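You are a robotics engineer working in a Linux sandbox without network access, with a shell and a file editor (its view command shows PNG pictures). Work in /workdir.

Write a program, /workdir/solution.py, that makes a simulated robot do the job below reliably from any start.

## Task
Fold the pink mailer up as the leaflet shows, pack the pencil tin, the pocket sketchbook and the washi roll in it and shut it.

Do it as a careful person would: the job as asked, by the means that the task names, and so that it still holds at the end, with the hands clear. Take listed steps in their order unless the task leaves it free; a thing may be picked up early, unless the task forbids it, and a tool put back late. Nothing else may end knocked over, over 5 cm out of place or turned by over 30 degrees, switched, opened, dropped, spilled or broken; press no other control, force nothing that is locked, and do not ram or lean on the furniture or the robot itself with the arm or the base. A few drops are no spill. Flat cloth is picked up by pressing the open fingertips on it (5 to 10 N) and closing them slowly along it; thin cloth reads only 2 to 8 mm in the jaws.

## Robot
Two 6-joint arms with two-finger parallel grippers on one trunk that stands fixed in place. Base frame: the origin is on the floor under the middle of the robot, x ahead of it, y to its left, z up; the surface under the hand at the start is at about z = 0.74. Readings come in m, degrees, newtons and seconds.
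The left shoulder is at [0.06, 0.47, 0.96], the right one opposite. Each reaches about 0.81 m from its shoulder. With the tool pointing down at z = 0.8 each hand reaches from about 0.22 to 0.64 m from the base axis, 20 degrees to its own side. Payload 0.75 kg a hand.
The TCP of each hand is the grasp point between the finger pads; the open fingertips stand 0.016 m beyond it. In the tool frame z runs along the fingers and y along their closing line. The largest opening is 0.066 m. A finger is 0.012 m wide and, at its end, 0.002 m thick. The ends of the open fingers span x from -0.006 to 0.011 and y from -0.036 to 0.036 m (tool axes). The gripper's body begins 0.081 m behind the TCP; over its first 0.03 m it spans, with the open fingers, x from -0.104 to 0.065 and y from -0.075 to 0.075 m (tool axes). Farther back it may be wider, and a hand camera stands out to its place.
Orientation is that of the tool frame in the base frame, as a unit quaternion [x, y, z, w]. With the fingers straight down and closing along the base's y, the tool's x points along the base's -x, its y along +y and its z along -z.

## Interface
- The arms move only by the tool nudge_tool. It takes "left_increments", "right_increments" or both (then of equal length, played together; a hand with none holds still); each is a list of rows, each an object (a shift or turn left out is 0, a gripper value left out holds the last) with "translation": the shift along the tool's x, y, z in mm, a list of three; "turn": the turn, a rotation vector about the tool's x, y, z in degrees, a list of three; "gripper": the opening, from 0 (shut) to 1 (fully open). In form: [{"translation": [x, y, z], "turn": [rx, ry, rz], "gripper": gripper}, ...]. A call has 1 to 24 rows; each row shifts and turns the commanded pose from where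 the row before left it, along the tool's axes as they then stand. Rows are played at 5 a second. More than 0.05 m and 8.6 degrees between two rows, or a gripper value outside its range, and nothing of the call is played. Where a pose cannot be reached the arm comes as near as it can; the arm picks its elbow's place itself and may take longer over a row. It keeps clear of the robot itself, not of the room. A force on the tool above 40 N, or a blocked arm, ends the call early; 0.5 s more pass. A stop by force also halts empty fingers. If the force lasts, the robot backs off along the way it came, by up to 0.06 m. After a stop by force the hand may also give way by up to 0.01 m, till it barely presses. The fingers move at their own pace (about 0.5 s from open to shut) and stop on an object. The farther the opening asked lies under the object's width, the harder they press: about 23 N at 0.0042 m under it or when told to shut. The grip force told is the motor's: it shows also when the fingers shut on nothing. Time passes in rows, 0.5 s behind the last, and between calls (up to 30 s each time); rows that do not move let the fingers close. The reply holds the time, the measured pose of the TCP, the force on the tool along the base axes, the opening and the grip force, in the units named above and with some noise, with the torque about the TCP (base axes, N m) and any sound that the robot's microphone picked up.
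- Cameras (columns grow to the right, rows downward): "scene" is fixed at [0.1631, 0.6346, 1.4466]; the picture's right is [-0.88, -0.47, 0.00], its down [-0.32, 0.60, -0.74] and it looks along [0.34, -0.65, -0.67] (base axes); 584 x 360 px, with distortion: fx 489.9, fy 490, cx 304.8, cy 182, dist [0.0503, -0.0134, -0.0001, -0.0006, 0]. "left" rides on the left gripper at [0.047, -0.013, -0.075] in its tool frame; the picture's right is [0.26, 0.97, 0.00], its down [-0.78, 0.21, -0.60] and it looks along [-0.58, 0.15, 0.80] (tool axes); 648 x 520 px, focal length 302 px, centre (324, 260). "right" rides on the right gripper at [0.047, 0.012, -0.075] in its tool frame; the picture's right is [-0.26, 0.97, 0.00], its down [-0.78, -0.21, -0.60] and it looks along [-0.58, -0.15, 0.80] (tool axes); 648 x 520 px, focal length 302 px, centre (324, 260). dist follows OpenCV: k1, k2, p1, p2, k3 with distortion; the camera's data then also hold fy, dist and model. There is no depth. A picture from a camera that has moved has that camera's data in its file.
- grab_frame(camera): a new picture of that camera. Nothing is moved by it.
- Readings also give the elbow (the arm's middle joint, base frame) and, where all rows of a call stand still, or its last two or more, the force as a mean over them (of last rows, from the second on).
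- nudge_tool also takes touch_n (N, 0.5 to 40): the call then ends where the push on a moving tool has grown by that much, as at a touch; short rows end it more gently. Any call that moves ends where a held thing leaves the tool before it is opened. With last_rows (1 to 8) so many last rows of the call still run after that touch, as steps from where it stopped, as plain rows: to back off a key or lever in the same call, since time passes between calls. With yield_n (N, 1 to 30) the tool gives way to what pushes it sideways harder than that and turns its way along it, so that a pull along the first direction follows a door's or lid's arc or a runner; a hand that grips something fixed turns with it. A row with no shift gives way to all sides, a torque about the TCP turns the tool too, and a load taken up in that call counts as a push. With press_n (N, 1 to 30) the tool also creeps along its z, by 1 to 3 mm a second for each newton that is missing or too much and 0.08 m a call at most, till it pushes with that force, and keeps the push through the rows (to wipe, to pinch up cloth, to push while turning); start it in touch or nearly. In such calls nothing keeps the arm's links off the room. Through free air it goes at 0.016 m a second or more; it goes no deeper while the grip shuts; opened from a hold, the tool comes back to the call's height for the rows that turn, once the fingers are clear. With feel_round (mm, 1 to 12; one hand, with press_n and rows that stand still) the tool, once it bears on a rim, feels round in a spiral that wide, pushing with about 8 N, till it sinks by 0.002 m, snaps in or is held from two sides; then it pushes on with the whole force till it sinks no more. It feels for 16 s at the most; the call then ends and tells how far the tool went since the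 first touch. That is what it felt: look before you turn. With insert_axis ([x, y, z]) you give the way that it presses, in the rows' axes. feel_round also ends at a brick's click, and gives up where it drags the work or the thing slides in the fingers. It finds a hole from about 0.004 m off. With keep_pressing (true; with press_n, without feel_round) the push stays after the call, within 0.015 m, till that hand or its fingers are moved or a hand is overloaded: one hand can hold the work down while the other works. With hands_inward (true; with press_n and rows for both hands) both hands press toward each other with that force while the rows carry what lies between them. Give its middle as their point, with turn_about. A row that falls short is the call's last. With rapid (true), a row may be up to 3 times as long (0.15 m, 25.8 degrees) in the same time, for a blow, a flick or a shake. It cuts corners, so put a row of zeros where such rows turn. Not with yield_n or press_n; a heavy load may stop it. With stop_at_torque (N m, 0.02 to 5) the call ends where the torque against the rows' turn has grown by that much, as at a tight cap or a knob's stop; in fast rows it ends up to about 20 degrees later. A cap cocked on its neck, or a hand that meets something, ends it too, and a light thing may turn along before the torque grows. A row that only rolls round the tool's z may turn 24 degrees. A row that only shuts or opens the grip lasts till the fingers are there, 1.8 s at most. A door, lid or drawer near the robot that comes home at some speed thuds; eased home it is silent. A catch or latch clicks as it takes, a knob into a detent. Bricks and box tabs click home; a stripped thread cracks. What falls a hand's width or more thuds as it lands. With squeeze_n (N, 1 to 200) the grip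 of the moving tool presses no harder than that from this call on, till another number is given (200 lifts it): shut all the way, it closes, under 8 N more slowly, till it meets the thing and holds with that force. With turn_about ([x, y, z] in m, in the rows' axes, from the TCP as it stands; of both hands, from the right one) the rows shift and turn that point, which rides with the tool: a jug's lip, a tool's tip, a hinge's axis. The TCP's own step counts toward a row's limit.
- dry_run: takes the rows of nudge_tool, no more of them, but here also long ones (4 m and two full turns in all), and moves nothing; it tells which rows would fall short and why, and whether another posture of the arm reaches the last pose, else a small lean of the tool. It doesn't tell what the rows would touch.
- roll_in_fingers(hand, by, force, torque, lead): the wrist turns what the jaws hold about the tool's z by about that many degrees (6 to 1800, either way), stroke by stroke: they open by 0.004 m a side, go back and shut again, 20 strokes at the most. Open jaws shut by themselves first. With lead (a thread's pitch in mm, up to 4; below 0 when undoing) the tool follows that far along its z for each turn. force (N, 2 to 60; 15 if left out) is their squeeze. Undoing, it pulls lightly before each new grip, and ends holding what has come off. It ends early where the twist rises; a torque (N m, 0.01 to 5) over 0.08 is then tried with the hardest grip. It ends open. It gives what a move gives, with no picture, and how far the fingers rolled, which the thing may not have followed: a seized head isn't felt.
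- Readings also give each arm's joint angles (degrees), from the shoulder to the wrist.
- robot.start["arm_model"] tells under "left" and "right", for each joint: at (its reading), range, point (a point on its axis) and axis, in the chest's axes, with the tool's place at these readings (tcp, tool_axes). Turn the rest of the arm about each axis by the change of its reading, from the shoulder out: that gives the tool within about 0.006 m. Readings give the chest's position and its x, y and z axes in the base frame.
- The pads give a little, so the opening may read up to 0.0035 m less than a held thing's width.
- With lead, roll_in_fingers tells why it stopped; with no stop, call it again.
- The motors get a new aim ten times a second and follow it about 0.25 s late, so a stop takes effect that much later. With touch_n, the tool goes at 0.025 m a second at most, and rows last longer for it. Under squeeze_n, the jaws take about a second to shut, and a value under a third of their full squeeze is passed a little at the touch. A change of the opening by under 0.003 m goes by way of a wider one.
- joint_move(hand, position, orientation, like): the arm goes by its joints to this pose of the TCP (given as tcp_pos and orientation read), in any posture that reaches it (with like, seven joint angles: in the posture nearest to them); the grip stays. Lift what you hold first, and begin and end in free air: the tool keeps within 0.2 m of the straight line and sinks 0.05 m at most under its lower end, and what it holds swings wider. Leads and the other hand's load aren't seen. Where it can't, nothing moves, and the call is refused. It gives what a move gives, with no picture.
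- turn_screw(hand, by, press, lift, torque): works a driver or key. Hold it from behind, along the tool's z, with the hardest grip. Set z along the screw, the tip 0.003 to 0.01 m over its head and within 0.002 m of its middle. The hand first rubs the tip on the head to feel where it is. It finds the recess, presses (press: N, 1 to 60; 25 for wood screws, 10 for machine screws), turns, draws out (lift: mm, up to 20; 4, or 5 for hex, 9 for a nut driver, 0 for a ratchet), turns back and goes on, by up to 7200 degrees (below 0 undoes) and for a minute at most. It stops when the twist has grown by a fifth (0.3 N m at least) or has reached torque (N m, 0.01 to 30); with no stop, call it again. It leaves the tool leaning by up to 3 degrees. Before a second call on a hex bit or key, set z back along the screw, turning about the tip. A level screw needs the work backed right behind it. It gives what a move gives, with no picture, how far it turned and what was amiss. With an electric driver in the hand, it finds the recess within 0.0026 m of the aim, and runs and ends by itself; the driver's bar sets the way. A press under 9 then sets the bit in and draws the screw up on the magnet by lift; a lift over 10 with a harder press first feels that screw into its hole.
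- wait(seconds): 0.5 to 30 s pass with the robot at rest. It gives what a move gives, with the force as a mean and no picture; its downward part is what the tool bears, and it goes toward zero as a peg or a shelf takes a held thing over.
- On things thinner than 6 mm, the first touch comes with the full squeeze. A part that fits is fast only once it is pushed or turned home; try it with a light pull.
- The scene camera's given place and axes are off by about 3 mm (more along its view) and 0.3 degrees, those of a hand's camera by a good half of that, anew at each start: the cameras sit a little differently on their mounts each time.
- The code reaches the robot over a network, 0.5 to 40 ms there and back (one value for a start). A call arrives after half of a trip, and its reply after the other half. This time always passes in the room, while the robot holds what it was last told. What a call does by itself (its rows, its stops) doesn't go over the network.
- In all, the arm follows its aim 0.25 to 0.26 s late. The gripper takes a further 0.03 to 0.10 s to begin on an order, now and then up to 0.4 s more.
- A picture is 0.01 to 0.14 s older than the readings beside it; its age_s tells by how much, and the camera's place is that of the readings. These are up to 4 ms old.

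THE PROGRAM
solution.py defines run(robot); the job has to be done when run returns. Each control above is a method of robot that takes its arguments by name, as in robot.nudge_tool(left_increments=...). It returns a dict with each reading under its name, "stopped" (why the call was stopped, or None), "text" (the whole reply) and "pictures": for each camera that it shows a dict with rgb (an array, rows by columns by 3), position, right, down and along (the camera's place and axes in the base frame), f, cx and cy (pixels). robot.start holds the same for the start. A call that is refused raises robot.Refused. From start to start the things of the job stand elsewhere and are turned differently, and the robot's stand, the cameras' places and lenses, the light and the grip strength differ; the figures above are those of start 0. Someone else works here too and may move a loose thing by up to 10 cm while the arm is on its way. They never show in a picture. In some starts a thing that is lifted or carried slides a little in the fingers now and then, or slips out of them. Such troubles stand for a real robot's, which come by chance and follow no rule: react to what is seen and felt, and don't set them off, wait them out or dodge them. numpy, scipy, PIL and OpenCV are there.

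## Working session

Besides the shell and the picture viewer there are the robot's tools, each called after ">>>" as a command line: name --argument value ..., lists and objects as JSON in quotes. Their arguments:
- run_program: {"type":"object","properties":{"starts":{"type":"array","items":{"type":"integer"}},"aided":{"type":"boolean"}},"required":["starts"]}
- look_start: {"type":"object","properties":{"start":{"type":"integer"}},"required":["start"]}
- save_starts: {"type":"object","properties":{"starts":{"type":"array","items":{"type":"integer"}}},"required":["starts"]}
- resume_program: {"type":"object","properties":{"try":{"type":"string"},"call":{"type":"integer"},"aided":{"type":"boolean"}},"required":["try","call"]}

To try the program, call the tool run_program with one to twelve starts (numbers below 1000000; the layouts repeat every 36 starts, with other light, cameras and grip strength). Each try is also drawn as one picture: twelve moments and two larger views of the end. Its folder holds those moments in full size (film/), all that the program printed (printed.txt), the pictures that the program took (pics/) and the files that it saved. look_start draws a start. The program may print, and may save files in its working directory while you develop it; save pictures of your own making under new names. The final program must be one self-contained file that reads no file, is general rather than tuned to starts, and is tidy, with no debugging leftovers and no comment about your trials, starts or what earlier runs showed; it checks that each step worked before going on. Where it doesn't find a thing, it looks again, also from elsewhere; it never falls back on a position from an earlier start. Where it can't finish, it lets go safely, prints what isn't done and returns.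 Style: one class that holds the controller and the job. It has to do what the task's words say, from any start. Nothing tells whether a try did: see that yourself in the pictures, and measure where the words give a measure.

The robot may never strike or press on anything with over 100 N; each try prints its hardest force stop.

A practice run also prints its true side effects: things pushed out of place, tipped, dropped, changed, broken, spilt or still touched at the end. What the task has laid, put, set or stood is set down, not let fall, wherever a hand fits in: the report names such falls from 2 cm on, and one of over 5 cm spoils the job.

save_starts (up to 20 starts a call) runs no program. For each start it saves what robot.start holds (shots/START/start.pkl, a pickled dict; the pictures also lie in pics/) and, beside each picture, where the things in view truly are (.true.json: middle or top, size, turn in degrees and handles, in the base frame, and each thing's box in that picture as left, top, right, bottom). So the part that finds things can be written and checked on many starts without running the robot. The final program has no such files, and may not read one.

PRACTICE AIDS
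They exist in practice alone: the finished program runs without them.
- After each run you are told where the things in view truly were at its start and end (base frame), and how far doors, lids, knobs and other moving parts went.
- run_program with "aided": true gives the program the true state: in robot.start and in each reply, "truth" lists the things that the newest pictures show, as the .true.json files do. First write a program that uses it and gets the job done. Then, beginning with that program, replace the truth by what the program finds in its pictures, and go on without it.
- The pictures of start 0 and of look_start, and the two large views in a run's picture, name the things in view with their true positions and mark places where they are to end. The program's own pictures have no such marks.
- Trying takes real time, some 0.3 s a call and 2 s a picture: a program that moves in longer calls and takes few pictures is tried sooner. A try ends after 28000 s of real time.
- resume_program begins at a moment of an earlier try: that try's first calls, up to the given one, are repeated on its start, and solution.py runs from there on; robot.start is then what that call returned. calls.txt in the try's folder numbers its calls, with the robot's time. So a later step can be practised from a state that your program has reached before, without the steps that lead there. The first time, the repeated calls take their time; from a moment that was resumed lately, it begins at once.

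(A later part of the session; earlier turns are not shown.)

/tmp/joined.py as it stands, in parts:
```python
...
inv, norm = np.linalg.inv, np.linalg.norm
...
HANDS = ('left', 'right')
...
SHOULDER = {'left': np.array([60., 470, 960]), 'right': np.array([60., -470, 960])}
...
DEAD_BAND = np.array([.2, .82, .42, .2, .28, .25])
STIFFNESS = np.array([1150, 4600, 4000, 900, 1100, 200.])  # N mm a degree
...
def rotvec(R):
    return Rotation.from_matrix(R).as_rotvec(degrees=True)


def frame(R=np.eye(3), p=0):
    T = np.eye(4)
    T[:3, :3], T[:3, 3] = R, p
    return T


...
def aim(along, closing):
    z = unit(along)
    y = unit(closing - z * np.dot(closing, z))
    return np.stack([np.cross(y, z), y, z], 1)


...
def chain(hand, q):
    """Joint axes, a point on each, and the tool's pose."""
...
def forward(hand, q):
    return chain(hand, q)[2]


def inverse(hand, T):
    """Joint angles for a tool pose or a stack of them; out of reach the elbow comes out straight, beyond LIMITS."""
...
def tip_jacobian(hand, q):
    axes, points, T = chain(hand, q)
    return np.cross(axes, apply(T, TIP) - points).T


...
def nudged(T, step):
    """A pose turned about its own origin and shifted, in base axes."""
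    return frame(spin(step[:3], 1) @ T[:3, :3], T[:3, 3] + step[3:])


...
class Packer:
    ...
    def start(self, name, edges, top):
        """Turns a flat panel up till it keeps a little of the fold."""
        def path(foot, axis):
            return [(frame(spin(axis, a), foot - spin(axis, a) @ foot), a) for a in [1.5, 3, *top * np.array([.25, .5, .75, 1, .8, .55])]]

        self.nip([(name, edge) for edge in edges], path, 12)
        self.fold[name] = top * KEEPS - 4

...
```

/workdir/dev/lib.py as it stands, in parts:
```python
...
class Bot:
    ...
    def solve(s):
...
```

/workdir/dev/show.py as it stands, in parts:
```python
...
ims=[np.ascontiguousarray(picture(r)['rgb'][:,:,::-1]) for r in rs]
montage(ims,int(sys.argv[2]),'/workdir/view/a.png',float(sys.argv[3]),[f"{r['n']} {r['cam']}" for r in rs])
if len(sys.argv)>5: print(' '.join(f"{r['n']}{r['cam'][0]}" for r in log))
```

>>> run_program --starts '[25,20,3,29]'

```text
start 25: the program ran to its end; ended at 334 s after 185 calls; force stops 0; side effects: none; picture: runs/085_start25/film.png
truly, at the start (base frame, m): pink mailer middle [0.337, -0.049, 0.741], turned -84.0 degrees; pencil tin middle [0.524, 0.239, 0.754], turned -85.0 degrees; pink mailer inside top [0.341, -0.049, 0.743], turned -84.0 degrees; pocket sketchbook middle [0.37, 0.239, 0.754], turned -6.0 degrees; washi roll middle [0.448, 0.239, 0.754], turned -90.0 degrees; pink mailer back wall middle [0.419, -0.041, 0.741], turned to -0.0 degrees (shut 90.0, open 0.0); pink mailer front wall middle [0.254, -0.058, 0.741], turned to 0.0 degrees (shut 90.0, open 0.0); pink mailer left outer wall middle [0.325, 0.065, 0.741], turned to -0.0 degrees (shut 90.0, open 0.0); pink mailer right outer wall middle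 [0.348, -0.164, 0.741], turned to -0.0 degrees (shut 90.0, open 0.0); pink mailer left back ear middle [0.408, 0.061, 0.741], turned to 0.0 degrees (shut 90.0, open 0.0); pink mailer right back ear middle [0.428, -0.143, 0.741], turned to 0.0 degrees (shut 90.0, open 0.0); pink mailer left front ear middle [0.245, 0.044, 0.741], turned to -0.0 degrees (shut 90.0, open 0.0); pink mailer right front ear middle [0.266, -0.16, 0.741], turned to -0.0 degrees (shut 90.0, open 0.0); order board middle [0.448, 0.239, 0.745], turned -90.0 degrees; pink mailer left wall top middle [0.322, 0.1, 0.741], turned to -0.0 degrees (shut 90.0, open 0.0); pink mailer lid middle [0.5, -0.033, 0.741], turned to -0.0 degrees (shut 90.0, open 0.0)
truly, at the end (base frame, m): pink mailer middle [0.337, -0.049, 0.741], turned -84.0 degrees; pencil tin middle [0.524, 0.239, 0.754], turned -85.0 degrees; pink mailer inside top [0.341, -0.049, 0.743], turned -84.0 degrees; pocket sketchbook middle [0.37, 0.239, 0.754], turned -6.0 degrees; washi roll middle [0.448, 0.239, 0.754], turned -90.0 degrees; pink mailer front wall middle [0.254, -0.058, 0.741], turned to 0.0 degrees (shut 90.0, open 0.0); pink mailer left outer wall middle [0.325, 0.065, 0.741], turned to -0.0 degrees (shut 90.0, open 0.0); pink mailer left front ear middle [0.245, 0.044, 0.741], turned to -0.0 degrees (shut 90.0, open 0.0); pink mailer back wall middle [0.419, -0.041, 0.741], turned to -0.0 degrees (shut 90.0, open 0.0); pink mailer left wall top middle [0.322, 0.1, 0.741], turned to -0.0 degrees (shut 90.0, open 0.0); pink mailer left back ear middle [0.408, 0.061, 0.741], turned to 0.0 degrees (shut 90.0, open 0.0); pink mailer left inner wall middle [0.318, 0.133, 0.741], turned to -0.0 degrees (shut 90.0, open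 0.0); pink mailer right outer wall middle [0.348, -0.164, 0.741], turned to -0.0 degrees (shut 90.0, open 0.0); pink mailer right front ear middle [0.266, -0.16, 0.741], turned to -0.0 degrees (shut 90.0, open 0.0); pink mailer right back ear middle [0.428, -0.143, 0.741], turned to 0.0 degrees (shut 90.0, open 0.0); pink mailer lid middle [0.5, -0.033, 0.741], turned to -0.0 degrees (shut 90.0, open 0.0)
truly, parts that move: pink mailer back wall turns from 90 (shut) to 0 (open) degrees: -0 at the start, -0 to -0 on the way, -0 at the end; pink mailer front wall turns from 90 (shut) to 0 (open) degrees: 0 at the start, 0 to 0 on the way, 0 at the end; pink mailer left outer wall turns from 90 (shut) to 0 (open) degrees: -0 at the start, -0 to -0 on the way, -0 at the end; pink mailer right outer wall turns from 90 (shut) to 0 (open) degrees: -0 at the start, -0 to -0 on the way, -0 at the end; pink mailer left back ear turns from 90 (shut) to 0 (open) degrees: 0 at the start, 0 to 0 on the way, 0 at the end; pink mailer right back ear turns from 90 (shut) to 0 (open) degrees: 0 at the start, 0 to 0 on the way, 0 at the end; pink mailer left front ear turns from 90 (shut) to 0 (open) degrees: -0 at the start, -0 to -0 on the way, -0 at the end; pink mailer right front ear turns from 90 (shut) to 0 (open) degrees: -0 at the start, -0 to -0 on the way, -0 at the end

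start 20: the program ran to its end; ended at 329 s after 185 calls; force stops 0; side effects: none; picture: runs/085_start20/film.png
truly, at the start (base frame, m): pink mailer middle [0.368, -0.08, 0.741], turned -75.0 degrees; pencil tin middle [0.601, 0.235, 0.754], turned -80.0 degrees; pink mailer inside top [0.371, -0.079, 0.743], turned -75.0 degrees; pocket sketchbook middle [0.447, 0.221, 0.754], turned -1.0 degrees; washi roll middle [0.525, 0.228, 0.754], turned -85.0 degrees; pink mailer right outer wall middle [0.398, -0.191, 0.741], turned to -0.0 degrees (shut 90.0, open 0.0); pink mailer back wall middle [0.448, -0.058, 0.741], turned to -0.0 degrees (shut 90.0, open 0.0); pink mailer right back ear middle [0.473, -0.158, 0.741], turned to 0.0 degrees (shut 90.0, open 0.0); pink mailer front wall middle [0.288, -0.102, 0.741], turned to 0.0 degrees (shut 90.0, open 0.0); pink mailer right wall top middle [0.407, -0.225, 0.741], turned to -0.0 degrees (shut 90.0, open 0.0); pink mailer right front ear middle [0.316, -0.201, 0.741], turned to -0.0 degrees (shut 90.0, open 0.0); pink mailer right inner wall middle [0.416, -0.258, 0.741], turned to -0.0 degrees (shut 90.0, open 0.0); pink mailer lid middle [0.526, -0.037, 0.741], turned to -0.0 degrees (shut 90.0, open 0.0); pink mailer right lid wing middle [0.551, -0.129, 0.741], turned to 0.0 degrees (shut 90.0, open 0.0); pink mailer left back ear middle [0.419, 0.04, 0.741], turned to 0.0 degrees (shut 90.0, open 0.0); pink mailer left outer wall middle [0.337, 0.03, 0.741], turned to -0.0 degrees (shut 90.0, open 0.0)
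truly, at the end (base frame, m): pink mailer middle [0.368, -0.08, 0.741], turned -75.0 degrees; pencil tin middle [0.601, 0.235, 0.754], turned -80.0 degrees; pocket sketchbook middle [0.473, 0.238, 0.754], turned -5.0 degrees; washi roll middle [0.525, 0.228, 0.754], turned -85.0 degrees; pink mailer left outer wall middle [0.337, 0.03, 0.741], turned to -0.0 degrees (shut 90.0, open 0.0); pink mailer left front ear middle [0.262, -0.003, 0.741], turned to -0.0 degrees (shut 90.0, open 0.0); pink mailer left wall top middle [0.328, 0.064, 0.741], turned to -0.0 degrees (shut 90.0, open 0.0); pink mailer front wall middle [0.288, -0.102, 0.741], turned to 0.0 degrees (shut 90.0, open 0.0); pink mailer left inner wall middle [0.319, 0.097, 0.741], turned to -0.0 degrees (shut 90.0, open 0.0); pink mailer left back ear middle [0.419, 0.04, 0.741], turned to 0.0 degrees (shut 90.0, open 0.0); pink mailer back wall middle [0.448, -0.058, 0.741], turned to -0.0 degrees (shut 90.0, open 0.0); pink mailer right front ear middle [0.316, -0.201, 0.741], turned to -0.0 degrees (shut 90.0, open 0.0); pink mailer left lid wing middle [0.501, 0.055, 0.741], turned to 0.0 degrees (shut 90.0, open 0.0); pink mailer right outer wall middle [0.398, -0.191, 0.741], turned to -0.0 degrees (shut 90.0, open 0.0); pink mailer lid middle [0.526, -0.037, 0.741], turned to -0.0 degrees (shut 90.0, open 0.0); pink mailer right back ear middle [0.473, -0.158, 0.741], turned to 0.0 degrees (shut 90.0, open 0.0)
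truly, parts that move: pink mailer right outer wall turns from 90 (shut) to 0 (open) degrees: -0 at the start, -0 to -0 on the way, -0 at the end; pink mailer back wall turns from 90 (shut) to 0 (open) degrees: -0 at the start, -0 to -0 on the way, -0 at the end; pink mailer right back ear turns from 90 (shut) to 0 (open) degrees: 0 at the start, 0 to 0 on the way, 0 at the end; pink mailer front wall turns from 90 (shut) to 0 (open) degrees: 0 at the start, 0 to 0 on the way, 0 at the end; pink mailer right wall top turns from 90 (shut) to 0 (open) degrees: -0 at the start, -0 to -0 on the way, -0 at the end; pink mailer right front ear turns from 90 (shut) to 0 (open) degrees: -0 at the start, -0 to -0 on the way, -0 at the end; pink mailer right inner wall turns from 90 (shut) to 0 (open) degrees: -0 at the start, -0 to -0 on the way, -0 at the end; pink mailer lid turns from 90 (shut) to 0 (open) degrees: -0 at the start, -0 to -0 on the way, -0 at the end

start 3: the program ran to its end; ended at 331 s after 185 calls; force stops 0; side effects: none; picture: runs/085_start3/film.png
truly, at the start (base frame, m): pink mailer middle [0.305, -0.163, 0.741], turned -70.0 degrees; pencil tin middle [0.482, 0.173, 0.754], turned -85.0 degrees; pink mailer inside top [0.309, -0.162, 0.743], turned -70.0 degrees; pocket sketchbook middle [0.328, 0.174, 0.754], turned -6.0 degrees; washi roll middle [0.406, 0.174, 0.754], turned -90.0 degrees; pink mailer back wall middle [0.384, -0.135, 0.741], turned to -0.0 degrees (shut 90.0, open 0.0); order board middle [0.406, 0.174, 0.745], turned -90.0 degrees; pink mailer left outer wall middle [0.267, -0.055, 0.741], turned to -0.0 degrees (shut 90.0, open 0.0); pink mailer left back ear middle [0.348, -0.039, 0.741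], turned to 0.0 degrees (shut 90.0, open 0.0); pink mailer front wall middle [0.227, -0.191, 0.741], turned to 0.0 degrees (shut 90.0, open 0.0); pink mailer right back ear middle [0.417, -0.232, 0.741], turned to 0.0 degrees (shut 90.0, open 0.0); pink mailer right outer wall middle [0.344, -0.271, 0.741], turned to -0.0 degrees (shut 90.0, open 0.0); pink mailer left wall top middle [0.255, -0.022, 0.741], turned to -0.0 degrees (shut 90.0, open 0.0); pink mailer left front ear middle [0.194, -0.094, 0.741], turned to -0.0 degrees (shut 90.0, open 0.0); pink mailer lid middle [0.46, -0.108, 0.741], turned to -0.0 degrees (shut 90.0, open 0.0); pink mailer left lid wing middle [0.428, -0.018, 0.741], turned to 0.0 degrees (shut 90.0, open 0.0)
truly, at the end (base frame, m): pink mailer middle [0.305, -0.163, 0.741], turned -70.0 degrees; pencil tin middle [0.482, 0.173, 0.754], turned -85.0 degrees; pink mailer inside top [0.309, -0.162, 0.743], turned -70.0 degrees; pocket sketchbook middle [0.328, 0.174, 0.754], turned -6.0 degrees; washi roll middle [0.406, 0.174, 0.754], turned -90.0 degrees; pink mailer left back ear middle [0.348, -0.039, 0.741], turned to 0.0 degrees (shut 90.0, open 0.0); pink mailer left wall top middle [0.255, -0.022, 0.741], turned to -0.0 degrees (shut 90.0, open 0.0); pink mailer left outer wall middle [0.267, -0.055, 0.741], turned to -0.0 degrees (shut 90.0, open 0.0); pink mailer left inner wall middle [0.243, 0.01, 0.741], turned to -0.0 degrees (shut 90.0, open 0.0); pink mailer left lid wing middle [0.428, -0.018, 0.741], turned to 0.0 degrees (shut 90.0, open 0.0); pink mailer left front ear middle [0.194, -0.094, 0.741], turned to -0.0 degrees (shut 90.0, open 0.0); pink mailer back wall middle [0.384, -0.135, 0.741], turned to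 -0.0 degrees (shut 90.0, open 0.0); pink mailer lid middle [0.46, -0.108, 0.741], turned to -0.0 degrees (shut 90.0, open 0.0); pink mailer front wall middle [0.227, -0.191, 0.741], turned to 0.0 degrees (shut 90.0, open 0.0); order board middle [0.406, 0.174, 0.745], turned -90.0 degrees; pink mailer tuck flap middle [0.533, -0.082, 0.741], turned to -0.0 degrees (shut 90.0, open 0.0)
truly, parts that move: pink mailer back wall turns from 90 (shut) to 0 (open) degrees: -0 at the start, -0 to -0 on the way, -0 at the end; pink mailer left outer wall turns from 90 (shut) to 0 (open) degrees: -0 at the start, -0 to -0 on the way, -0 at the end; pink mailer left back ear turns from 90 (shut) to 0 (open) degrees: 0 at the start, 0 to 0 on the way, 0 at the end; pink mailer front wall turns from 90 (shut) to 0 (open) degrees: 0 at the start, 0 to 0 on the way, 0 at the end; pink mailer right back ear turns from 90 (shut) to 0 (open) degrees: 0 at the start, 0 to 0 on the way, 0 at the end; pink mailer right outer wall turns from 90 (shut) to 0 (open) degrees: -0 at the start, -0 to -0 on the way, -0 at the end; pink mailer left wall top turns from 90 (shut) to 0 (open) degrees: -0 at the start, -0 to -0 on the way, -0 at the end; pink mailer left front ear turns from 90 (shut) to 0 (open) degrees: -0 at the start, -0 to -0 on the way, -0 at the end

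start 29: the program ran to its end; ended at 330 s after 185 calls; force stops 0; side effects: none; picture: runs/085_start29/film.png
truly, at the start (base frame, m): pink mailer middle [0.366, -0.065, 0.741], turned -102.0 degrees; pencil tin middle [0.52, 0.273, 0.754], turned -90.0 degrees; pink mailer inside top [0.37, -0.066, 0.743], turned -102.0 degrees; pocket sketchbook middle [0.367, 0.285, 0.754], turned -11.0 degrees; washi roll middle [0.445, 0.279, 0.754], turned -95.0 degrees; pink mailer front wall middle [0.286, -0.048, 0.741], turned to 0.0 degrees (shut 90.0, open 0.0); pink mailer back wall middle [0.448, -0.083, 0.741], turned to -0.0 degrees (shut 90.0, open 0.0); pink mailer right outer wall middle [0.342, -0.178, 0.741], turned to -0.0 degrees (shut 90.0, open 0.0); pink mailer right front ear middle [0.265, -0.148, 0.741], turned to -0.0 degrees (shut 90.0, open 0.0); order board middle [0.445, 0.279, 0.745], turned -95.0 degrees; pink mailer left front ear middle [0.308, 0.052, 0.741], turned to -0.0 degrees (shut 90.0, open 0.0); pink mailer left outer wall middle [0.39, 0.047, 0.741], turned to -0.0 degrees (shut 90.0, open 0.0); pink mailer right back ear middle [0.425, -0.182, 0.741], turned to 0.0 degrees (shut 90.0, open 0.0); pink mailer right wall top middle [0.335, -0.212, 0.741], turned to -0.0 degrees (shut 90.0, open 0.0); pink mailer left back ear middle [0.468, 0.018, 0.741], turned to 0.0 degrees (shut 90.0, open 0.0); pink mailer left wall top middle [0.398, 0.081, 0.741], turned to -0.0 degrees (shut 90.0, open 0.0)
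truly, at the end (base frame, m): pink mailer middle [0.366, -0.065, 0.741], turned -102.0 degrees; pencil tin middle [0.52, 0.273, 0.754], turned -90.0 degrees; pink mailer inside top [0.37, -0.066, 0.743], turned -102.0 degrees; pocket sketchbook middle [0.367, 0.285, 0.754], turned -11.0 degrees; washi roll middle [0.445, 0.279, 0.754], turned -95.0 degrees; pink mailer front wall middle [0.286, -0.048, 0.741], turned to 0.0 degrees (shut 90.0, open 0.0); pink mailer left front ear middle [0.308, 0.052, 0.741], turned to -0.0 degrees (shut 90.0, open 0.0); pink mailer left outer wall middle [0.39, 0.047, 0.741], turned to -0.0 degrees (shut 90.0, open 0.0); pink mailer left wall top middle [0.398, 0.081, 0.741], turned to -0.0 degrees (shut 90.0, open 0.0); pink mailer right front ear middle [0.265, -0.148, 0.741], turned to -0.0 degrees (shut 90.0, open 0.0); pink mailer back wall middle [0.448, -0.083, 0.741], turned to -0.0 degrees (shut 90.0, open 0.0); pink mailer left back ear middle [0.468, 0.018, 0.741], turned to 0.0 degrees (shut 90.0, open 0.0); pink mailer left inner wall middle [0.405, 0.115, 0.741], turned to -0.0 degrees (shut 90.0, open 0.0); pink mailer right outer wall middle [0.342, -0.178, 0.741], turned to -0.0 degrees (shut 90.0, open 0.0); pink mailer right wall top middle [0.335, -0.212, 0.741], turned to -0.0 degrees (shut 90.0, open 0.0); pink mailer right back ear middle [0.425, -0.182, 0.741], turned to 0.0 degrees (shut 90.0, open 0.0)
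truly, parts that move: pink mailer front wall turns from 90 (shut) to 0 (open) degrees: 0 at the start, 0 to 0 on the way, 0 at the end; pink mailer back wall turns from 90 (shut) to 0 (open) degrees: -0 at the start, -0 to -0 on the way, -0 at the end; pink mailer right outer wall turns from 90 (shut) to 0 (open) degrees: -0 at the start, -0 to -0 on the way, -0 at the end; pink mailer right front ear turns from 90 (shut) to 0 (open) degrees: -0 at the start, -0 to -0 on the way, -0 at the end; pink mailer left front ear turns from 90 (shut) to 0 (open) degrees: -0 at the start, -0 to -0 on the way, -0 at the end; pink mailer left outer wall turns from 90 (shut) to 0 (open) degrees: -0 at the start, -0 to -0 on the way, -0 at the end; pink mailer right back ear turns from 90 (shut) to 0 (open) degrees: 0 at the start, 0 to 0 on the way, 0 at the end; pink mailer right wall top turns from 90 (shut) to 0 (open) degrees: -0 at the start, -0 to -0 on the way, -0 at the end
```

```bash
cd /workdir/dev; cat > t37.py <<'EOF'
from harness import *
np.set_printoptions(precision=2, suppress=True)
import matplotlib; matplotlib.use('Agg'); import matplotlib.pyplot as plt
fig,ax=plt.subplots(4,3,figsize=(15,11))
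for i,k in enumerate((25,20,3,29)):
    D=pickle.load(open(f'/workdir/runs/085_start{k}/track.pkl','rb'))
    for hand in HANDS:
        d=[r for r in D if r[0]==hand]
        kind,qc,q,g=[np.array([r[j] for r in d]) for j in (1,2,3,4)]
        e=q-qc; out=[]
        for j in range(6):
            m=np.abs(g[:,j])>.99
            A=np.c_[np.ones(m.sum()),-g[m,j]]; c=np.linalg.lstsq(A,e[m,j],rcond=None)[0]
            out.append(f'{c[0]:.2f}±{c[1]:.2f}({np.std(e[m,j]-A@c):.2f})')
        print(k,hand[0],*out)
        r=np.array([norm((chain(hand,x)[2][:3,3]-SHOULDER[hand])[:2]) for x in q])
        for j in range(3): ax[i,j].scatter(r,e[:,j],c=g[:,j],cmap='coolwarm',marker='ox'[hand=='left'],s=14+20*kind)
plt.tight_layout(); plt.savefig('/workdir/view/a.png',dpi=70)
EOF
python t37.py
```

```text
Traceback (most recent call last):
  File "/workdir/dev/t37.py", line 3, in <module>
    import matplotlib; matplotlib.use('Agg'); import matplotlib.pyplot as plt
    ^^^^^^^^^^^^^^^^^
ModuleNotFoundError: No module named 'matplotlib'
```

```bash
cd /workdir/dev; cat > t37.py <<'EOF'
from harness import *
np.set_printoptions(precision=2, suppress=True)
im=np.full((4*260,3*400,3),255,np.uint8)
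for i,k in enumerate((25,20,3,29)):
    D=pickle.load(open(f'/workdir/runs/085_start{k}/track.pkl','rb'))
    for hand in HANDS:
        d=[r for r in D if r[0]==hand]
        kind,qc,q,g=[np.array([r[j] for r in d]) for j in (1,2,3,4)]
        e=q-qc; out=[]
        for j in range(6):
            m=np.abs(g[:,j])>.99
            A=np.c_[np.ones(m.sum()),-g[m,j]]; c=np.linalg.lstsq(A,e[m,j],rcond=None)[0]
            out.append(f'{c[0]:.2f}±{c[1]:.2f}({np.std(e[m,j]-A@c):.2f})')
        print(k,hand[0],*out)
        r=np.array([norm((chain(hand,x)[2][:3,3]-SHOULDER[hand])[:2]) for x in q])
        for j in range(3):
            cv2.line(im,(j*400,i*260+130),(j*400+380,i*260+130),(0,0,0))
            for rr,ee,gg,kk in zip(r,e[:,j],g[:,j],kind):
                cv2.drawMarker(im,(int(j*400+(rr-200)*.65),int(i*260+130-ee*[250,80,160][j])),(int(127-127*gg),60,int(127+127*gg)),cv2.MARKER_CROSS if hand=='left' else cv2.MARKER_SQUARE,4+4*int(kk))
cv2.imwrite('/workdir/view/a.png',im)
EOF
python t37.py
```

```text
25 l -0.10±0.11(0.17) 0.60±0.70(0.35) -0.41±0.36(0.30) -0.39±0.13(0.31) 0.33±0.20(0.28) 0.11±0.19(0.34)
25 r -0.06±0.12(0.16) 0.14±0.69(0.22) 0.12±0.35(0.28) 0.28±0.02(0.41) -0.09±0.19(0.28) -0.22±0.13(0.38)
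20 l 0.03±0.09(0.13) 0.53±0.69(0.38) -0.37±0.32(0.38) -0.32±0.10(0.30) 0.40±0.18(0.31) 0.20±0.11(0.34)
20 r 0.01±0.09(0.17) 0.32±0.73(0.31) -0.17±0.41(0.36) 0.04±0.13(0.33) 0.07±0.19(0.27) -0.10±0.18(0.24)
3 l -0.02±0.13(0.13) 0.27±0.68(0.30) 0.01±0.42(0.29) -0.16±0.14(0.30) 0.12±0.24(0.26) 0.08±0.22(0.30)
3 r -0.00±0.08(0.12) 0.46±0.74(0.27) -0.29±0.42(0.31) 0.14±0.12(0.27) 0.18±0.18(0.25) -0.11±0.14(0.22)
29 l -0.13±0.09(0.12) 0.56±0.72(0.35) -0.26±0.36(0.33) -0.38±0.18(0.29) 0.30±0.18(0.29) 0.12±0.13(0.31)
29 r -0.06±0.07(0.11) 0.19±0.75(0.26) -0.02±0.43(0.27) 0.17±0.12(0.31) 0.08±0.25(0.24) -0.16±0.15(0.23)
```

```bash
cd /workdir/dev; cat > t38.py <<'EOF'
from harness import *
np.set_printoptions(precision=2, suppress=True)
for i,k in enumerate((25,20,3,29)):
    D=pickle.load(open(f'/workdir/runs/085_start{k}/track.pkl','rb'))
    st=pickle.load(open(f'/workdir/shots/{k}/start.pkl','rb'))
    for hand in HANDS:
        d=[r for r in D if r[0]==hand]
        kind,qc,q,g=[np.array([r[j] for r in d]) for j in (1,2,3,4)]
        C=np.array([forward(hand,x) for x in qc]); R0=frame(Rotation.from_quat(st[f'{hand}_orientation']).as_matrix(), np.array(st[f'{hand}_tcp_pos'])*1000)
        m=np.abs(g)>.99
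        def f(x):
            Dl=nudged(R0,x[:6])@inv(R0)
            return ((q-inverse(hand,Dl@C)-x[6:12]+g*x[12:])*m)
        r=least_squares(lambda x:np.r_[f(x).ravel(),x[6:12]*.3],np.zeros(18),loss='soft_l1',f_scale=.1); e=f(r.x)
        print(k,hand[0],r.x[:6],'b',r.x[6:12],'db',r.x[12:],'res',np.sqrt((e**2).sum(0)/m.sum(0)),rotvec(aim(-Z,Y)@R0[:3,:3].T))
EOF
python t38.py
```

```text
25 l [-0.45 -1.04  0.19  0.86  0.29  9.01] b [ 0.    1.38  0.25  0.21 -0.18 -0.16] db [0.1  0.75 0.4  0.15 0.21 0.21] res [0.16 0.24 0.27 0.21 0.26 0.31] [-0.34 -0.8   0.11]
25 r [ 1.02 -0.77 -0.18  1.57  0.75  8.65] b [ 0.    0.78  0.55 -0.06  0.   -0.09] db [0.12 0.71 0.41 0.17 0.17 0.16] res [0.14 0.23 0.26 0.19 0.26 0.22] [ 0.8  -0.57 -0.46]
20 l [-0.52 -0.97  0.08  0.38 -0.89  6.98] b [-0.    1.07  0.37  0.18  0.07 -0.1 ] db [0.07 0.75 0.44 0.14 0.23 0.15] res [0.13 0.32 0.34 0.24 0.28 0.29] [-0.46 -0.69  0.11]
20 r [ 0.9  -0.88 -0.01  0.79  0.72 10.86] b [-0.    1.31  0.27 -0.02 -0.15 -0.14] db [0.09 0.73 0.46 0.18 0.2  0.2 ] res [0.16 0.29 0.36 0.17 0.26 0.23] [ 0.69 -0.69 -0.34]
3 l [-0.45 -0.78  0.05  0.01  0.25  5.66] b [-0.    0.87  0.27  0.23  0.07 -0.14] db [0.13 0.7  0.46 0.19 0.26 0.22] res [0.13 0.29 0.28 0.22 0.27 0.26] [-0.46 -0.69  0.11]
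3 r [ 0.83 -0.63 -0.05  0.71  0.68  7.46] b [ 0.    1.08  0.32 -0.05 -0.1  -0.13] db [0.07 0.77 0.48 0.17 0.19 0.15] res [0.13 0.24 0.27 0.16 0.22 0.18] [ 0.8  -0.46 -0.34]
29 l [-0.45 -0.85  0.25  0.64  0.37  6.85] b [-0.    1.09  0.38  0.05 -0.07 -0.12] db [0.08 0.75 0.44 0.18 0.22 0.16] res [0.12 0.27 0.29 0.23 0.25 0.26] [-0.46 -0.69  0.23]
29 r [ 0.94 -0.86 -0.03  0.97  0.27  9.81] b [-0.    1.01  0.5   0.01 -0.08 -0.1 ] db [0.07 0.75 0.47 0.21 0.25 0.18] res [0.1  0.24 0.25 0.16 0.23 0.18] [ 0.8  -0.57 -0.23]
```

```bash
cd /workdir/dev; cat > t38.py <<'EOF'
from harness import *
np.set_printoptions(precision=2, suppress=True)
def feats(hand,q):
    axes,pts,T=chain(hand,q)
    up=np.cross(Z,axes)  # dz of point p about axis j = (p-pt).(Z x a)
    el=((pts[2]-pts)*up).sum(1)*(np.arange(6)<2); wr=((pts[3]-pts)*up).sum(1)*(np.arange(6)<3)
    return np.c_[el/300,wr/300,up@T[:3,:3]]
for i,k in enumerate((25,20,3,29)):
    D=pickle.load(open(f'/workdir/runs/085_start{k}/track.pkl','rb'))
    st=pickle.load(open(f'/workdir/shots/{k}/start.pkl','rb'))
    for hand in HANDS:
        d=[r for r in D if r[0]==hand]
        kind,qc,q,g=[np.array([r[j] for r in d]) for j in (1,2,3,4)]
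        C=np.array([forward(hand,x) for x in qc]); R0=frame(Rotation.from_quat(st[f'{hand}_orientation']).as_matrix(), np.array(st[f'{hand}_tcp_pos'])*1000)
        m=np.abs(g)>.99; F=np.array([feats(hand,x) for x in q])
        def f(x):
            Dl=frame(aim(-Z,Y),R0[:3,3]+x[:3])@inv(R0)
            return ((q-inverse(hand,Dl@C)+(F@x[3:8])*1000/STIFFNESS+g*x[8:])*m)
        r=least_squares(lambda x:f(x).ravel(),np.zeros(14),loss='soft_l1',f_scale=.1); e=f(r.x)
        both=m[::2]&m[1::2]
        print(k,hand[0],r.x[:3],'m',r.x[3:8],'db',r.x[8:],'res',np.sqrt((e**2).sum(0)/m.sum(0)),'corr',np.array([np.corrcoef(e[::2][both[:,j],j],e[1::2][both[:,j],j])[0,1] for j in range(6)]))
        if k==25 and hand=='left':
            for a,b,c,kk in list(zip(e,g,q,kind))[:40]: print(kk,a,b.round(1),c.round())
EOF
python t38.py
```

```text
25 l [ 1.41 -0.17  6.17] m [ 4.33  1.19 -0.01 -0.03  0.34] db [0.1  0.84 0.4  0.13 0.21 0.23] res [0.16 0.2  0.27 0.23 0.25 0.3 ] corr [0.58 0.33 0.43 0.25 0.35 0.15]
0 [ 0.5  -0.25  0.22  0.04 -0.24  0.28] [ 1.  1. -1. -1. -1.  1.] [ 60.  49.  65. -48.  53.  55.]
1 [ 0.21  0.02  0.02 -0.    0.12  0.07] [-1.  -1.   1.  -0.8 -1.  -1. ] [ 58.  48.  67. -48.  53.  54.]
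0 [ 0.13 -0.01  0.3   1.05 -0.32 -1.25] [-1. -1.  1.  1. -1.  1.] [ 30.  12. 133.  65.  30.  76.]
1 [ 0.11  0.28 -0.1   0.01 -0.22  0.46] [ 1.  1. -1.  1. -1.  1.] [ 32.  15. 130.  65.  29.  78.]
0 [ 0.23  0.09 -0.13 -0.17 -0.06  0.63] [ 1. -1. -1. -1.  1.  1.] [ 51.   3. 126.  22.  33. 112.]
1 [ 0.51  0.57  0.02 -0.32 -0.43  0.12] [-1.  1.  1.  1. -1. -1.] [ 51.   4. 128.  24.  30. 108.]
0 [ 0.02  0.02  0.43 -0.12 -0.45  0.25] [ 1.  1. -1. -1.  1. -1.] [ 70.  25. 101. -37.  74. 103.]
1 [ 0.06  0.18 -0.17 -0.06  0.    0.07] [-1.  -1.   1.  -1.  -0.3 -1. ] [ 69.  22. 102. -38.  74. 103.]
0 [-0.06  0.18 -0.44 -0.05  0.17 -0.21] [ 1.  1. -1.  1. -1.  1.] [ 71.  42.  69.  -9.  72. 126.]
1 [ 0.13  0.13  0.06  0.   -0.15  0.25] [-1.  -1.   1.  -0.2 -1.   1. ] [ 71.  39.  75.  -9.  69. 127.]
0 [-0.04 -0.03  0.23  0.12  0.19  0.  ] [-1. -1.  1. -1.  1. -1.] [ 51.  36.  77. -31.  72. 124.]
1 [ 0.04 -0.18  0.19 -0.   -0.   -0.  ] [ 1.   1.  -1.   0.3  1.  -1. ] [ 51.  39.  73. -31.  72. 124.]
0 [-0.03  0.06 -0.21 -0.03  0.14 -0.16] [ 1.  1. -1.  1.  1. -1.] [68. 49. 50. -5. 92. 71.]
1 [-0.08 -0.26  0.07 -0.04  0.12 -0.  ] [ 1.   1.  -1.   1.   1.  -0.7] [69. 53. 41. -5. 97. 71.]
0 [ 0.39 -0.11  0.06 -0.24  0.12  0.32] [-1. -1.  1. -1. -1.  1.] [ 43.   6. 127. -36.  25. 147.]
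1 [ 0.38 -0.01 -0.01  0.07 -0.06  0.08] [-1. -1.  1.  1.  1. -1.] [ 42.   4. 127. -33.  25. 142.]
0 [-0.04  0.   -0.02 -0.04 -0.14 -0.22] [ 1.  1. -1.  1.  1. -1.] [60. 35. 78.  1. 58. 71.]
1 [ 0.06  0.08 -0.04 -0.06 -0.16 -0.1 ] [ 1.  1. -1. -1.  1.  1.] [61. 36. 75.  1. 60. 72.]
0 [-0.15 -0.17  0.17  0.37 -0.16 -0.41] [-1. -1.  1. -1. -1. -1.] [ 43.  18. 113. -10.  42.   8.]
1 [-0.06 -0.21  0.17  0.2   0.08 -0.43] [-1. -1. -1.  1.  1. -1.] [ 41.  18. 112.  -9.  43.   6.]
0 [-0.1   0.43 -0.32  0.37  0.02 -0.47] [ 1.  1. -1.  1.  1.  1.] [47. 37. 69.  3. 58. 38.]
1 [-0.18  0.24 -0.34  0.46  0.14 -0.38] [-1.  1. -1.  1.  1. -1.] [45. 39. 66.  4. 59. 36.]
0 [-0.23  0.   -0.14  0.42 -0.2  -0.32] [ 1.  -0.1  1.  -1.  -1.   1. ] [ 60.  39.  92. -61.  43. 114.]
1 [-0.19 -0.09 -0.09  0.26 -0.34 -0.08] [ 1.  1. -1. -1. -1.  1.] [ 61.  41.  90. -62.  42. 115.]
0 [ 0.13 -0.07  0.02  0.01 -0.   -0.25] [-1.  -1.   1.   1.   0.6  1. ] [ 40.  10. 118.   6.  43. 148.]
1 [ 0.03  0.32 -0.04  0.22 -0.03 -0.  ] [-1.   1.  -1.   1.   1.  -0.4] [ 40.  14. 115.   7.  43. 148.]
0 [ 0.08  0.11 -0.21 -0.1  -0.04 -0.03] [ 1.  1. -1.  1.  1.  1.] [ 53.  45.  65.   9.  55. 160.]
1 [-0.08  0.05 -0.25 -0.05  0.11 -0.07] [ 1.  1. -1. -1.  1.  1.] [ 53.  45.  62.   8.  58. 161.]
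0 [-0.25  0.11  0.    0.23 -0.06 -0.67] [-1. -1.  1. -1. -1. -1.] [ 51.  29.  90.   1.  51. 139.]
1 [-0.11  0.16 -0.24  0.    0.07 -0.67] [-1. -1.  1. -0. -1. -1.] [ 50.  27.  94.   1.  49. 138.]
0 [-0.01 -0.17  0.21 -0.2  -0.21  0.06] [ 1.  1. -1. -1.  1. -1.] [ 66.  40.  76. -16.  83.  92.]
1 [-0.15 -0.18  0.07  0.    0.   -0.35] [-1. -1.  1. -1. -1. -1.] [ 64.  38.  80. -16.  81.  91.]
0 [ 0.08  0.09 -0.11  0.02  0.16  0.06] [-1. -1.  1.  1. -1.  1.] [ 51.  32.  84.   4.  45. 118.]
1 [ 0.19  0.12  0.   -0.01  0.32  0.01] [ 1.  -1.  -0.1 -1.   1.   1. ] [ 53.  32.  84.   3.  46. 120.]
0 [ 0.03 -0.26  0.27  0.22 -0.17 -0.07] [-1. -1.  1.  1. -1. -1.] [ 38.  11. 117.   7.  41.  95.]
1 [ 0.06 -0.03  0.41  0.1  -0.42 -0.14] [-1.  1. -1.  1.  1. -1.] [ 37.  13. 115.   8.  41.  93.]
0 [ 0.    0.02  0.12  0.26 -0.17 -0.02] [ 1.  1. -1. -1.  1.  1.] [ 40.  31.  98. -32.  52. 121.]
1 [ 0.05 -0.12  0.26 -0.18 -0.21  0.  ] [ 1.   1.  -1.   1.   1.   0.9] [ 41.  33.  94. -32.  53. 121.]
0 [-0.02 -0.03 -0.16  0.15  0.07 -0.3 ] [-1. -1.  1.  1. -1. -1.] [ 40.  22. 115. -21.  44.  95.]
1 [-0.16 -0.02 -0.11  0.02 -0.11 -0.05] [ 1. -1.  1. -1. -1.  1.] [ 40.  21. 119. -22.  42.  97.]
25 r [ 2.87 -0.38  6.32] m [-0.38  1.99 -0.03 -0.04  0.13] db [0.11 0.72 0.39 0.14 0.19 0.14] res [0.24 0.19 0.27 0.19 0.27 0.29] corr [0.39 0.38 0.47 0.35 0.39 0.37]
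20 l [ 0.42 -1.05  5.42] m [ 2.31  1.68 -0.01 -0.    0.23] db [0.07 0.82 0.43 0.11 0.23 0.14] res [0.13 0.26 0.34 0.25 0.27 0.3 ] corr [0.39 0.52 0.59 0.14 0.36 0.18]
20 r [ 1.93 -0.58  7.65] m [ 5.03  0.83 -0.05 -0.04  0.19] db [0.08 0.81 0.45 0.15 0.21 0.15] res [0.26 0.26 0.36 0.2  0.26 0.3 ] corr [0.35 0.45 0.48 0.16 0.37 0.13]
3 l [0.37 0.44 5.18] m [ 2.68  1.35 -0.05 -0.04  0.32] db [0.13 0.79 0.46 0.15 0.26 0.23] res [0.14 0.22 0.28 0.23 0.27 0.27] corr [0.   0.47 0.41 0.4  0.5  0.18]
3 r [ 1.67 -0.15  6.5 ] m [ 4.07  1.17 -0.01 -0.02  0.41] db [0.04 0.84 0.46 0.12 0.18 0.16] res [0.23 0.19 0.27 0.2  0.23 0.23] corr [0.17 0.37 0.35 0.29 0.24 0.07]
29 l [0.9  0.15 5.44] m [ 2.34  1.93 -0.02  0.01 -0.05] db [0.08 0.84 0.44 0.22 0.23 0.16] res [0.12 0.19 0.29 0.25 0.25 0.26] corr [ 0.11  0.42  0.36 -0.02  0.14 -0.25]
29 r [ 1.62 -0.28  7.61] m [ 1.65  1.75 -0.01 -0.02  0.28] db [0.07 0.79 0.44 0.16 0.24 0.17] res [0.14 0.18 0.25 0.17 0.23 0.21] corr [0.12 0.26 0.37 0.31 0.42 0.1 ]
```

```bash
cd /workdir/dev; cat > t38.py <<'EOF'
from harness import *
np.set_printoptions(precision=2, suppress=True)
def feats(hand,q):
    axes,pts,T=chain(hand,q)
    up=np.cross(Z,axes)
    el=((pts[2]-pts)*up).sum(1)*(np.arange(6)<2); wr=((pts[3]-pts)*up).sum(1)*(np.arange(6)<3)
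    return np.c_[el,wr,up@T[:3,2]*200]
S=[]
for i,k in enumerate((25,20,3,29)):
    D=pickle.load(open(f'/workdir/runs/085_start{k}/track.pkl','rb'))
    st=pickle.load(open(f'/workdir/shots/{k}/start.pkl','rb'))
    for hand in HANDS:
        d=[r for r in D if r[0]==hand]
        kind,qc,q,g=[np.array([r[j] for r in d]) for j in (1,2,3,4)]
        C=np.array([forward(hand,x) for x in qc]); R0=frame(Rotation.from_quat(st[f'{hand}_orientation']).as_matrix(), np.array(st[f'{hand}_tcp_pos'])*1000)
        S.append((hand,kind,C,q,g,R0,np.array([feats(hand,x) for x in q]),np.array([tip_jacobian(hand,x) for x in q])))
def res(s,dl,m,db):
    hand,kind,C,q,g,R0,F,J=s
    e=q-inverse(hand,nudged(R0,dl)@inv(R0)@C)+(F@m)/STIFFNESS+g*db
    return np.einsum('nij,nj->ni',J,np.radians(e)),e
def show(name,rs): 
    r=np.concatenate([a for a,_ in rs]); k=np.tile([0,1],len(r)//2); print(name,'travel',r[k==0].std(0),'short',r[k==1].std(0),'mean',r.mean(0),'95%',np.percentile(norm(r,axis=1),95).round(1))
def cost(s,dl,m,db): a,e=res(s,dl,m,db); return np.r_[a.ravel(),e.ravel()]
rs=[]
for s in S:
    r=least_squares(lambda x:cost(s,x[:6],x[6:9],x[9:]),np.r_[np.zeros(9),DEAD_BAND],loss='soft_l1'); x=r.x; print(x); rs.append(res(s,x[:6],x[6:9],x[9:]))
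show('own',rs)
x=least_squares(lambda x:np.concatenate([cost(s,x[9+6*i:][:6],x[:3],x[3:9]) for i,s in enumerate(S)]),np.r_[0,0,0,DEAD_BAND,np.zeros(48)],loss='soft_l1').x
print(x[:9]); print(x[9:].reshape(-1,6)); show('common m',[res(s,x[9+6*i:][:6],x[:3],x[3:9]) for i,s in enumerate(S)])
m,db=x[:3],x[3:9]; rs=[]
for i,s in enumerate(S):
    hand,R0=s[0],s[5]; q0=inverse(hand,R0); P=forward(hand,q0+feats(hand,q0)@m/STIFFNESS)
    print(rotvec(P[:3,:3]@R0[:3,:3].T),P[:3,3]-R0[:3,3],rotvec(aim(-Z,Y)@R0[:3,:3].T))
    rs.append(res(s,np.r_[rotvec(P[:3,:3]@R0[:3,:3].T),P[:3,3]-R0[:3,3]],m,db))
show('predicted start',rs)
for gain in (.1,.2,.35):
    out=[]
    for s,(a,e) in zip(S,rs):
        b=np.zeros(3); o=[]
        for J,r,k in zip(s[7],a,s[1]):
            Jd=np.radians(J[:,:3]); r=r-Jd@b; o.append(r)
            if k==0: b=b+gain*np.linalg.solve(Jd.T@Jd+4*np.eye(3),Jd.T@r)
        out.append((np.array(o)[20:],0))
    show(gain,out)
EOF
python t38.py
```

```text
[-0.39 -0.86  0.07  1.62 -0.62  6.62 12.1   5.09  1.93  0.1   0.83  0.36  0.13  0.12  0.21]
[ 1.17 -0.85 -0.11  1.14  0.39 10.51  5.32  7.83  1.57  0.12  0.76  0.38  0.15  0.19  0.15]
[-0.32 -0.7   0.07  0.43 -1.08  5.26  8.01  4.96  1.59  0.07  0.83  0.38  0.17  0.13  0.14]
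[ 0.84 -0.82  0.05  1.03  1.13  9.21 11.89  5.53  1.47  0.08  0.81  0.41  0.04  0.14  0.18]
[-0.68 -0.75  0.03  0.15  0.14  6.8  10.82  5.63  1.15  0.11  0.79  0.39  0.17  0.17  0.23]
[ 0.74 -0.48 -0.01  1.    0.74  5.72  6.64  5.56  1.02  0.07  0.81  0.45  0.18  0.14  0.16]
[-0.39 -0.82  0.1   1.26 -0.16  6.23  7.96  6.58  1.45  0.08  0.83  0.39  0.15  0.12  0.14]
[ 0.91 -0.7  -0.03  0.82  0.15  9.02  6.63  6.66  1.41  0.07  0.77  0.4   0.14  0.17  0.17]
own travel [1.04 1.1  1.28] short [0.82 0.78 1.11] mean [-0.01 -0.   -0.03] 95% 3.0
[8.8  6.01 1.41 0.09 0.81 0.39 0.14 0.15 0.17]
[[-0.39 -0.85  0.08  1.74 -0.8   6.4 ]
 [ 1.07 -0.75 -0.11  0.92  0.16  9.64]
 [-0.5  -0.82  0.08  0.39 -0.99  6.19]
 [ 0.78 -0.79  0.06  1.12  1.25  8.6 ]
 [-0.63 -0.74  0.03  0.25 -0.03  6.59]
 [ 0.87 -0.58 -0.02  0.93  0.67  6.93]
 [-0.37 -0.8   0.1   1.18 -0.05  5.94]
 [ 0.9  -0.69 -0.02  0.72  0.05  9.08]]
common m travel [1.07 1.13 1.33] short [0.86 0.8  1.13] mean [-0.01 -0.   -0.02] 95% 3.1
[-0.55 -0.98  0.  ] [ 1.02 -0.57  6.93] [-0.34 -0.8   0.11]
[ 1.26 -0.86  0.  ] [ 0.58  0.85 12.  ] [ 0.8  -0.57 -0.46]
[-0.54 -0.95 -0.  ] [ 0.83 -0.47  6.54] [-0.46 -0.69  0.11]
[ 1.04 -1.01 -0.  ] [ 1.08  1.12 10.92] [ 0.69 -0.69 -0.34]
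[-0.79 -0.9   0.  ] [ 0.57 -0.5   7.74] [-0.46 -0.69  0.11]
[ 0.97 -0.77  0.  ] [0.58 0.72 8.19] [ 0.8  -0.46 -0.34]
[-0.46 -1.   -0.  ] [ 0.85 -0.39  6.7 ] [-0.46 -0.69  0.23]
[ 1.17 -0.85 -0.  ] [ 0.45  0.62 10.85] [ 0.8  -0.57 -0.23]
predicted start travel [1.11 1.36 1.49] short [0.95 1.13 1.28] mean [-0.28 -0.27 -1.32] 95% 4.3
0.1 travel [1.04 1.1  1.46] short [0.81 0.81 1.1 ] mean [-0.01 -0.02 -0.18] 95% 3.2
0.2 travel [1.06 1.1  1.48] short [0.81 0.78 1.09] mean [-0.   -0.   -0.09] 95% 3.3
0.35 travel [1.1  1.13 1.54] short [0.82 0.77 1.12] mean [ 0.   -0.   -0.07] 95% 3.4
```

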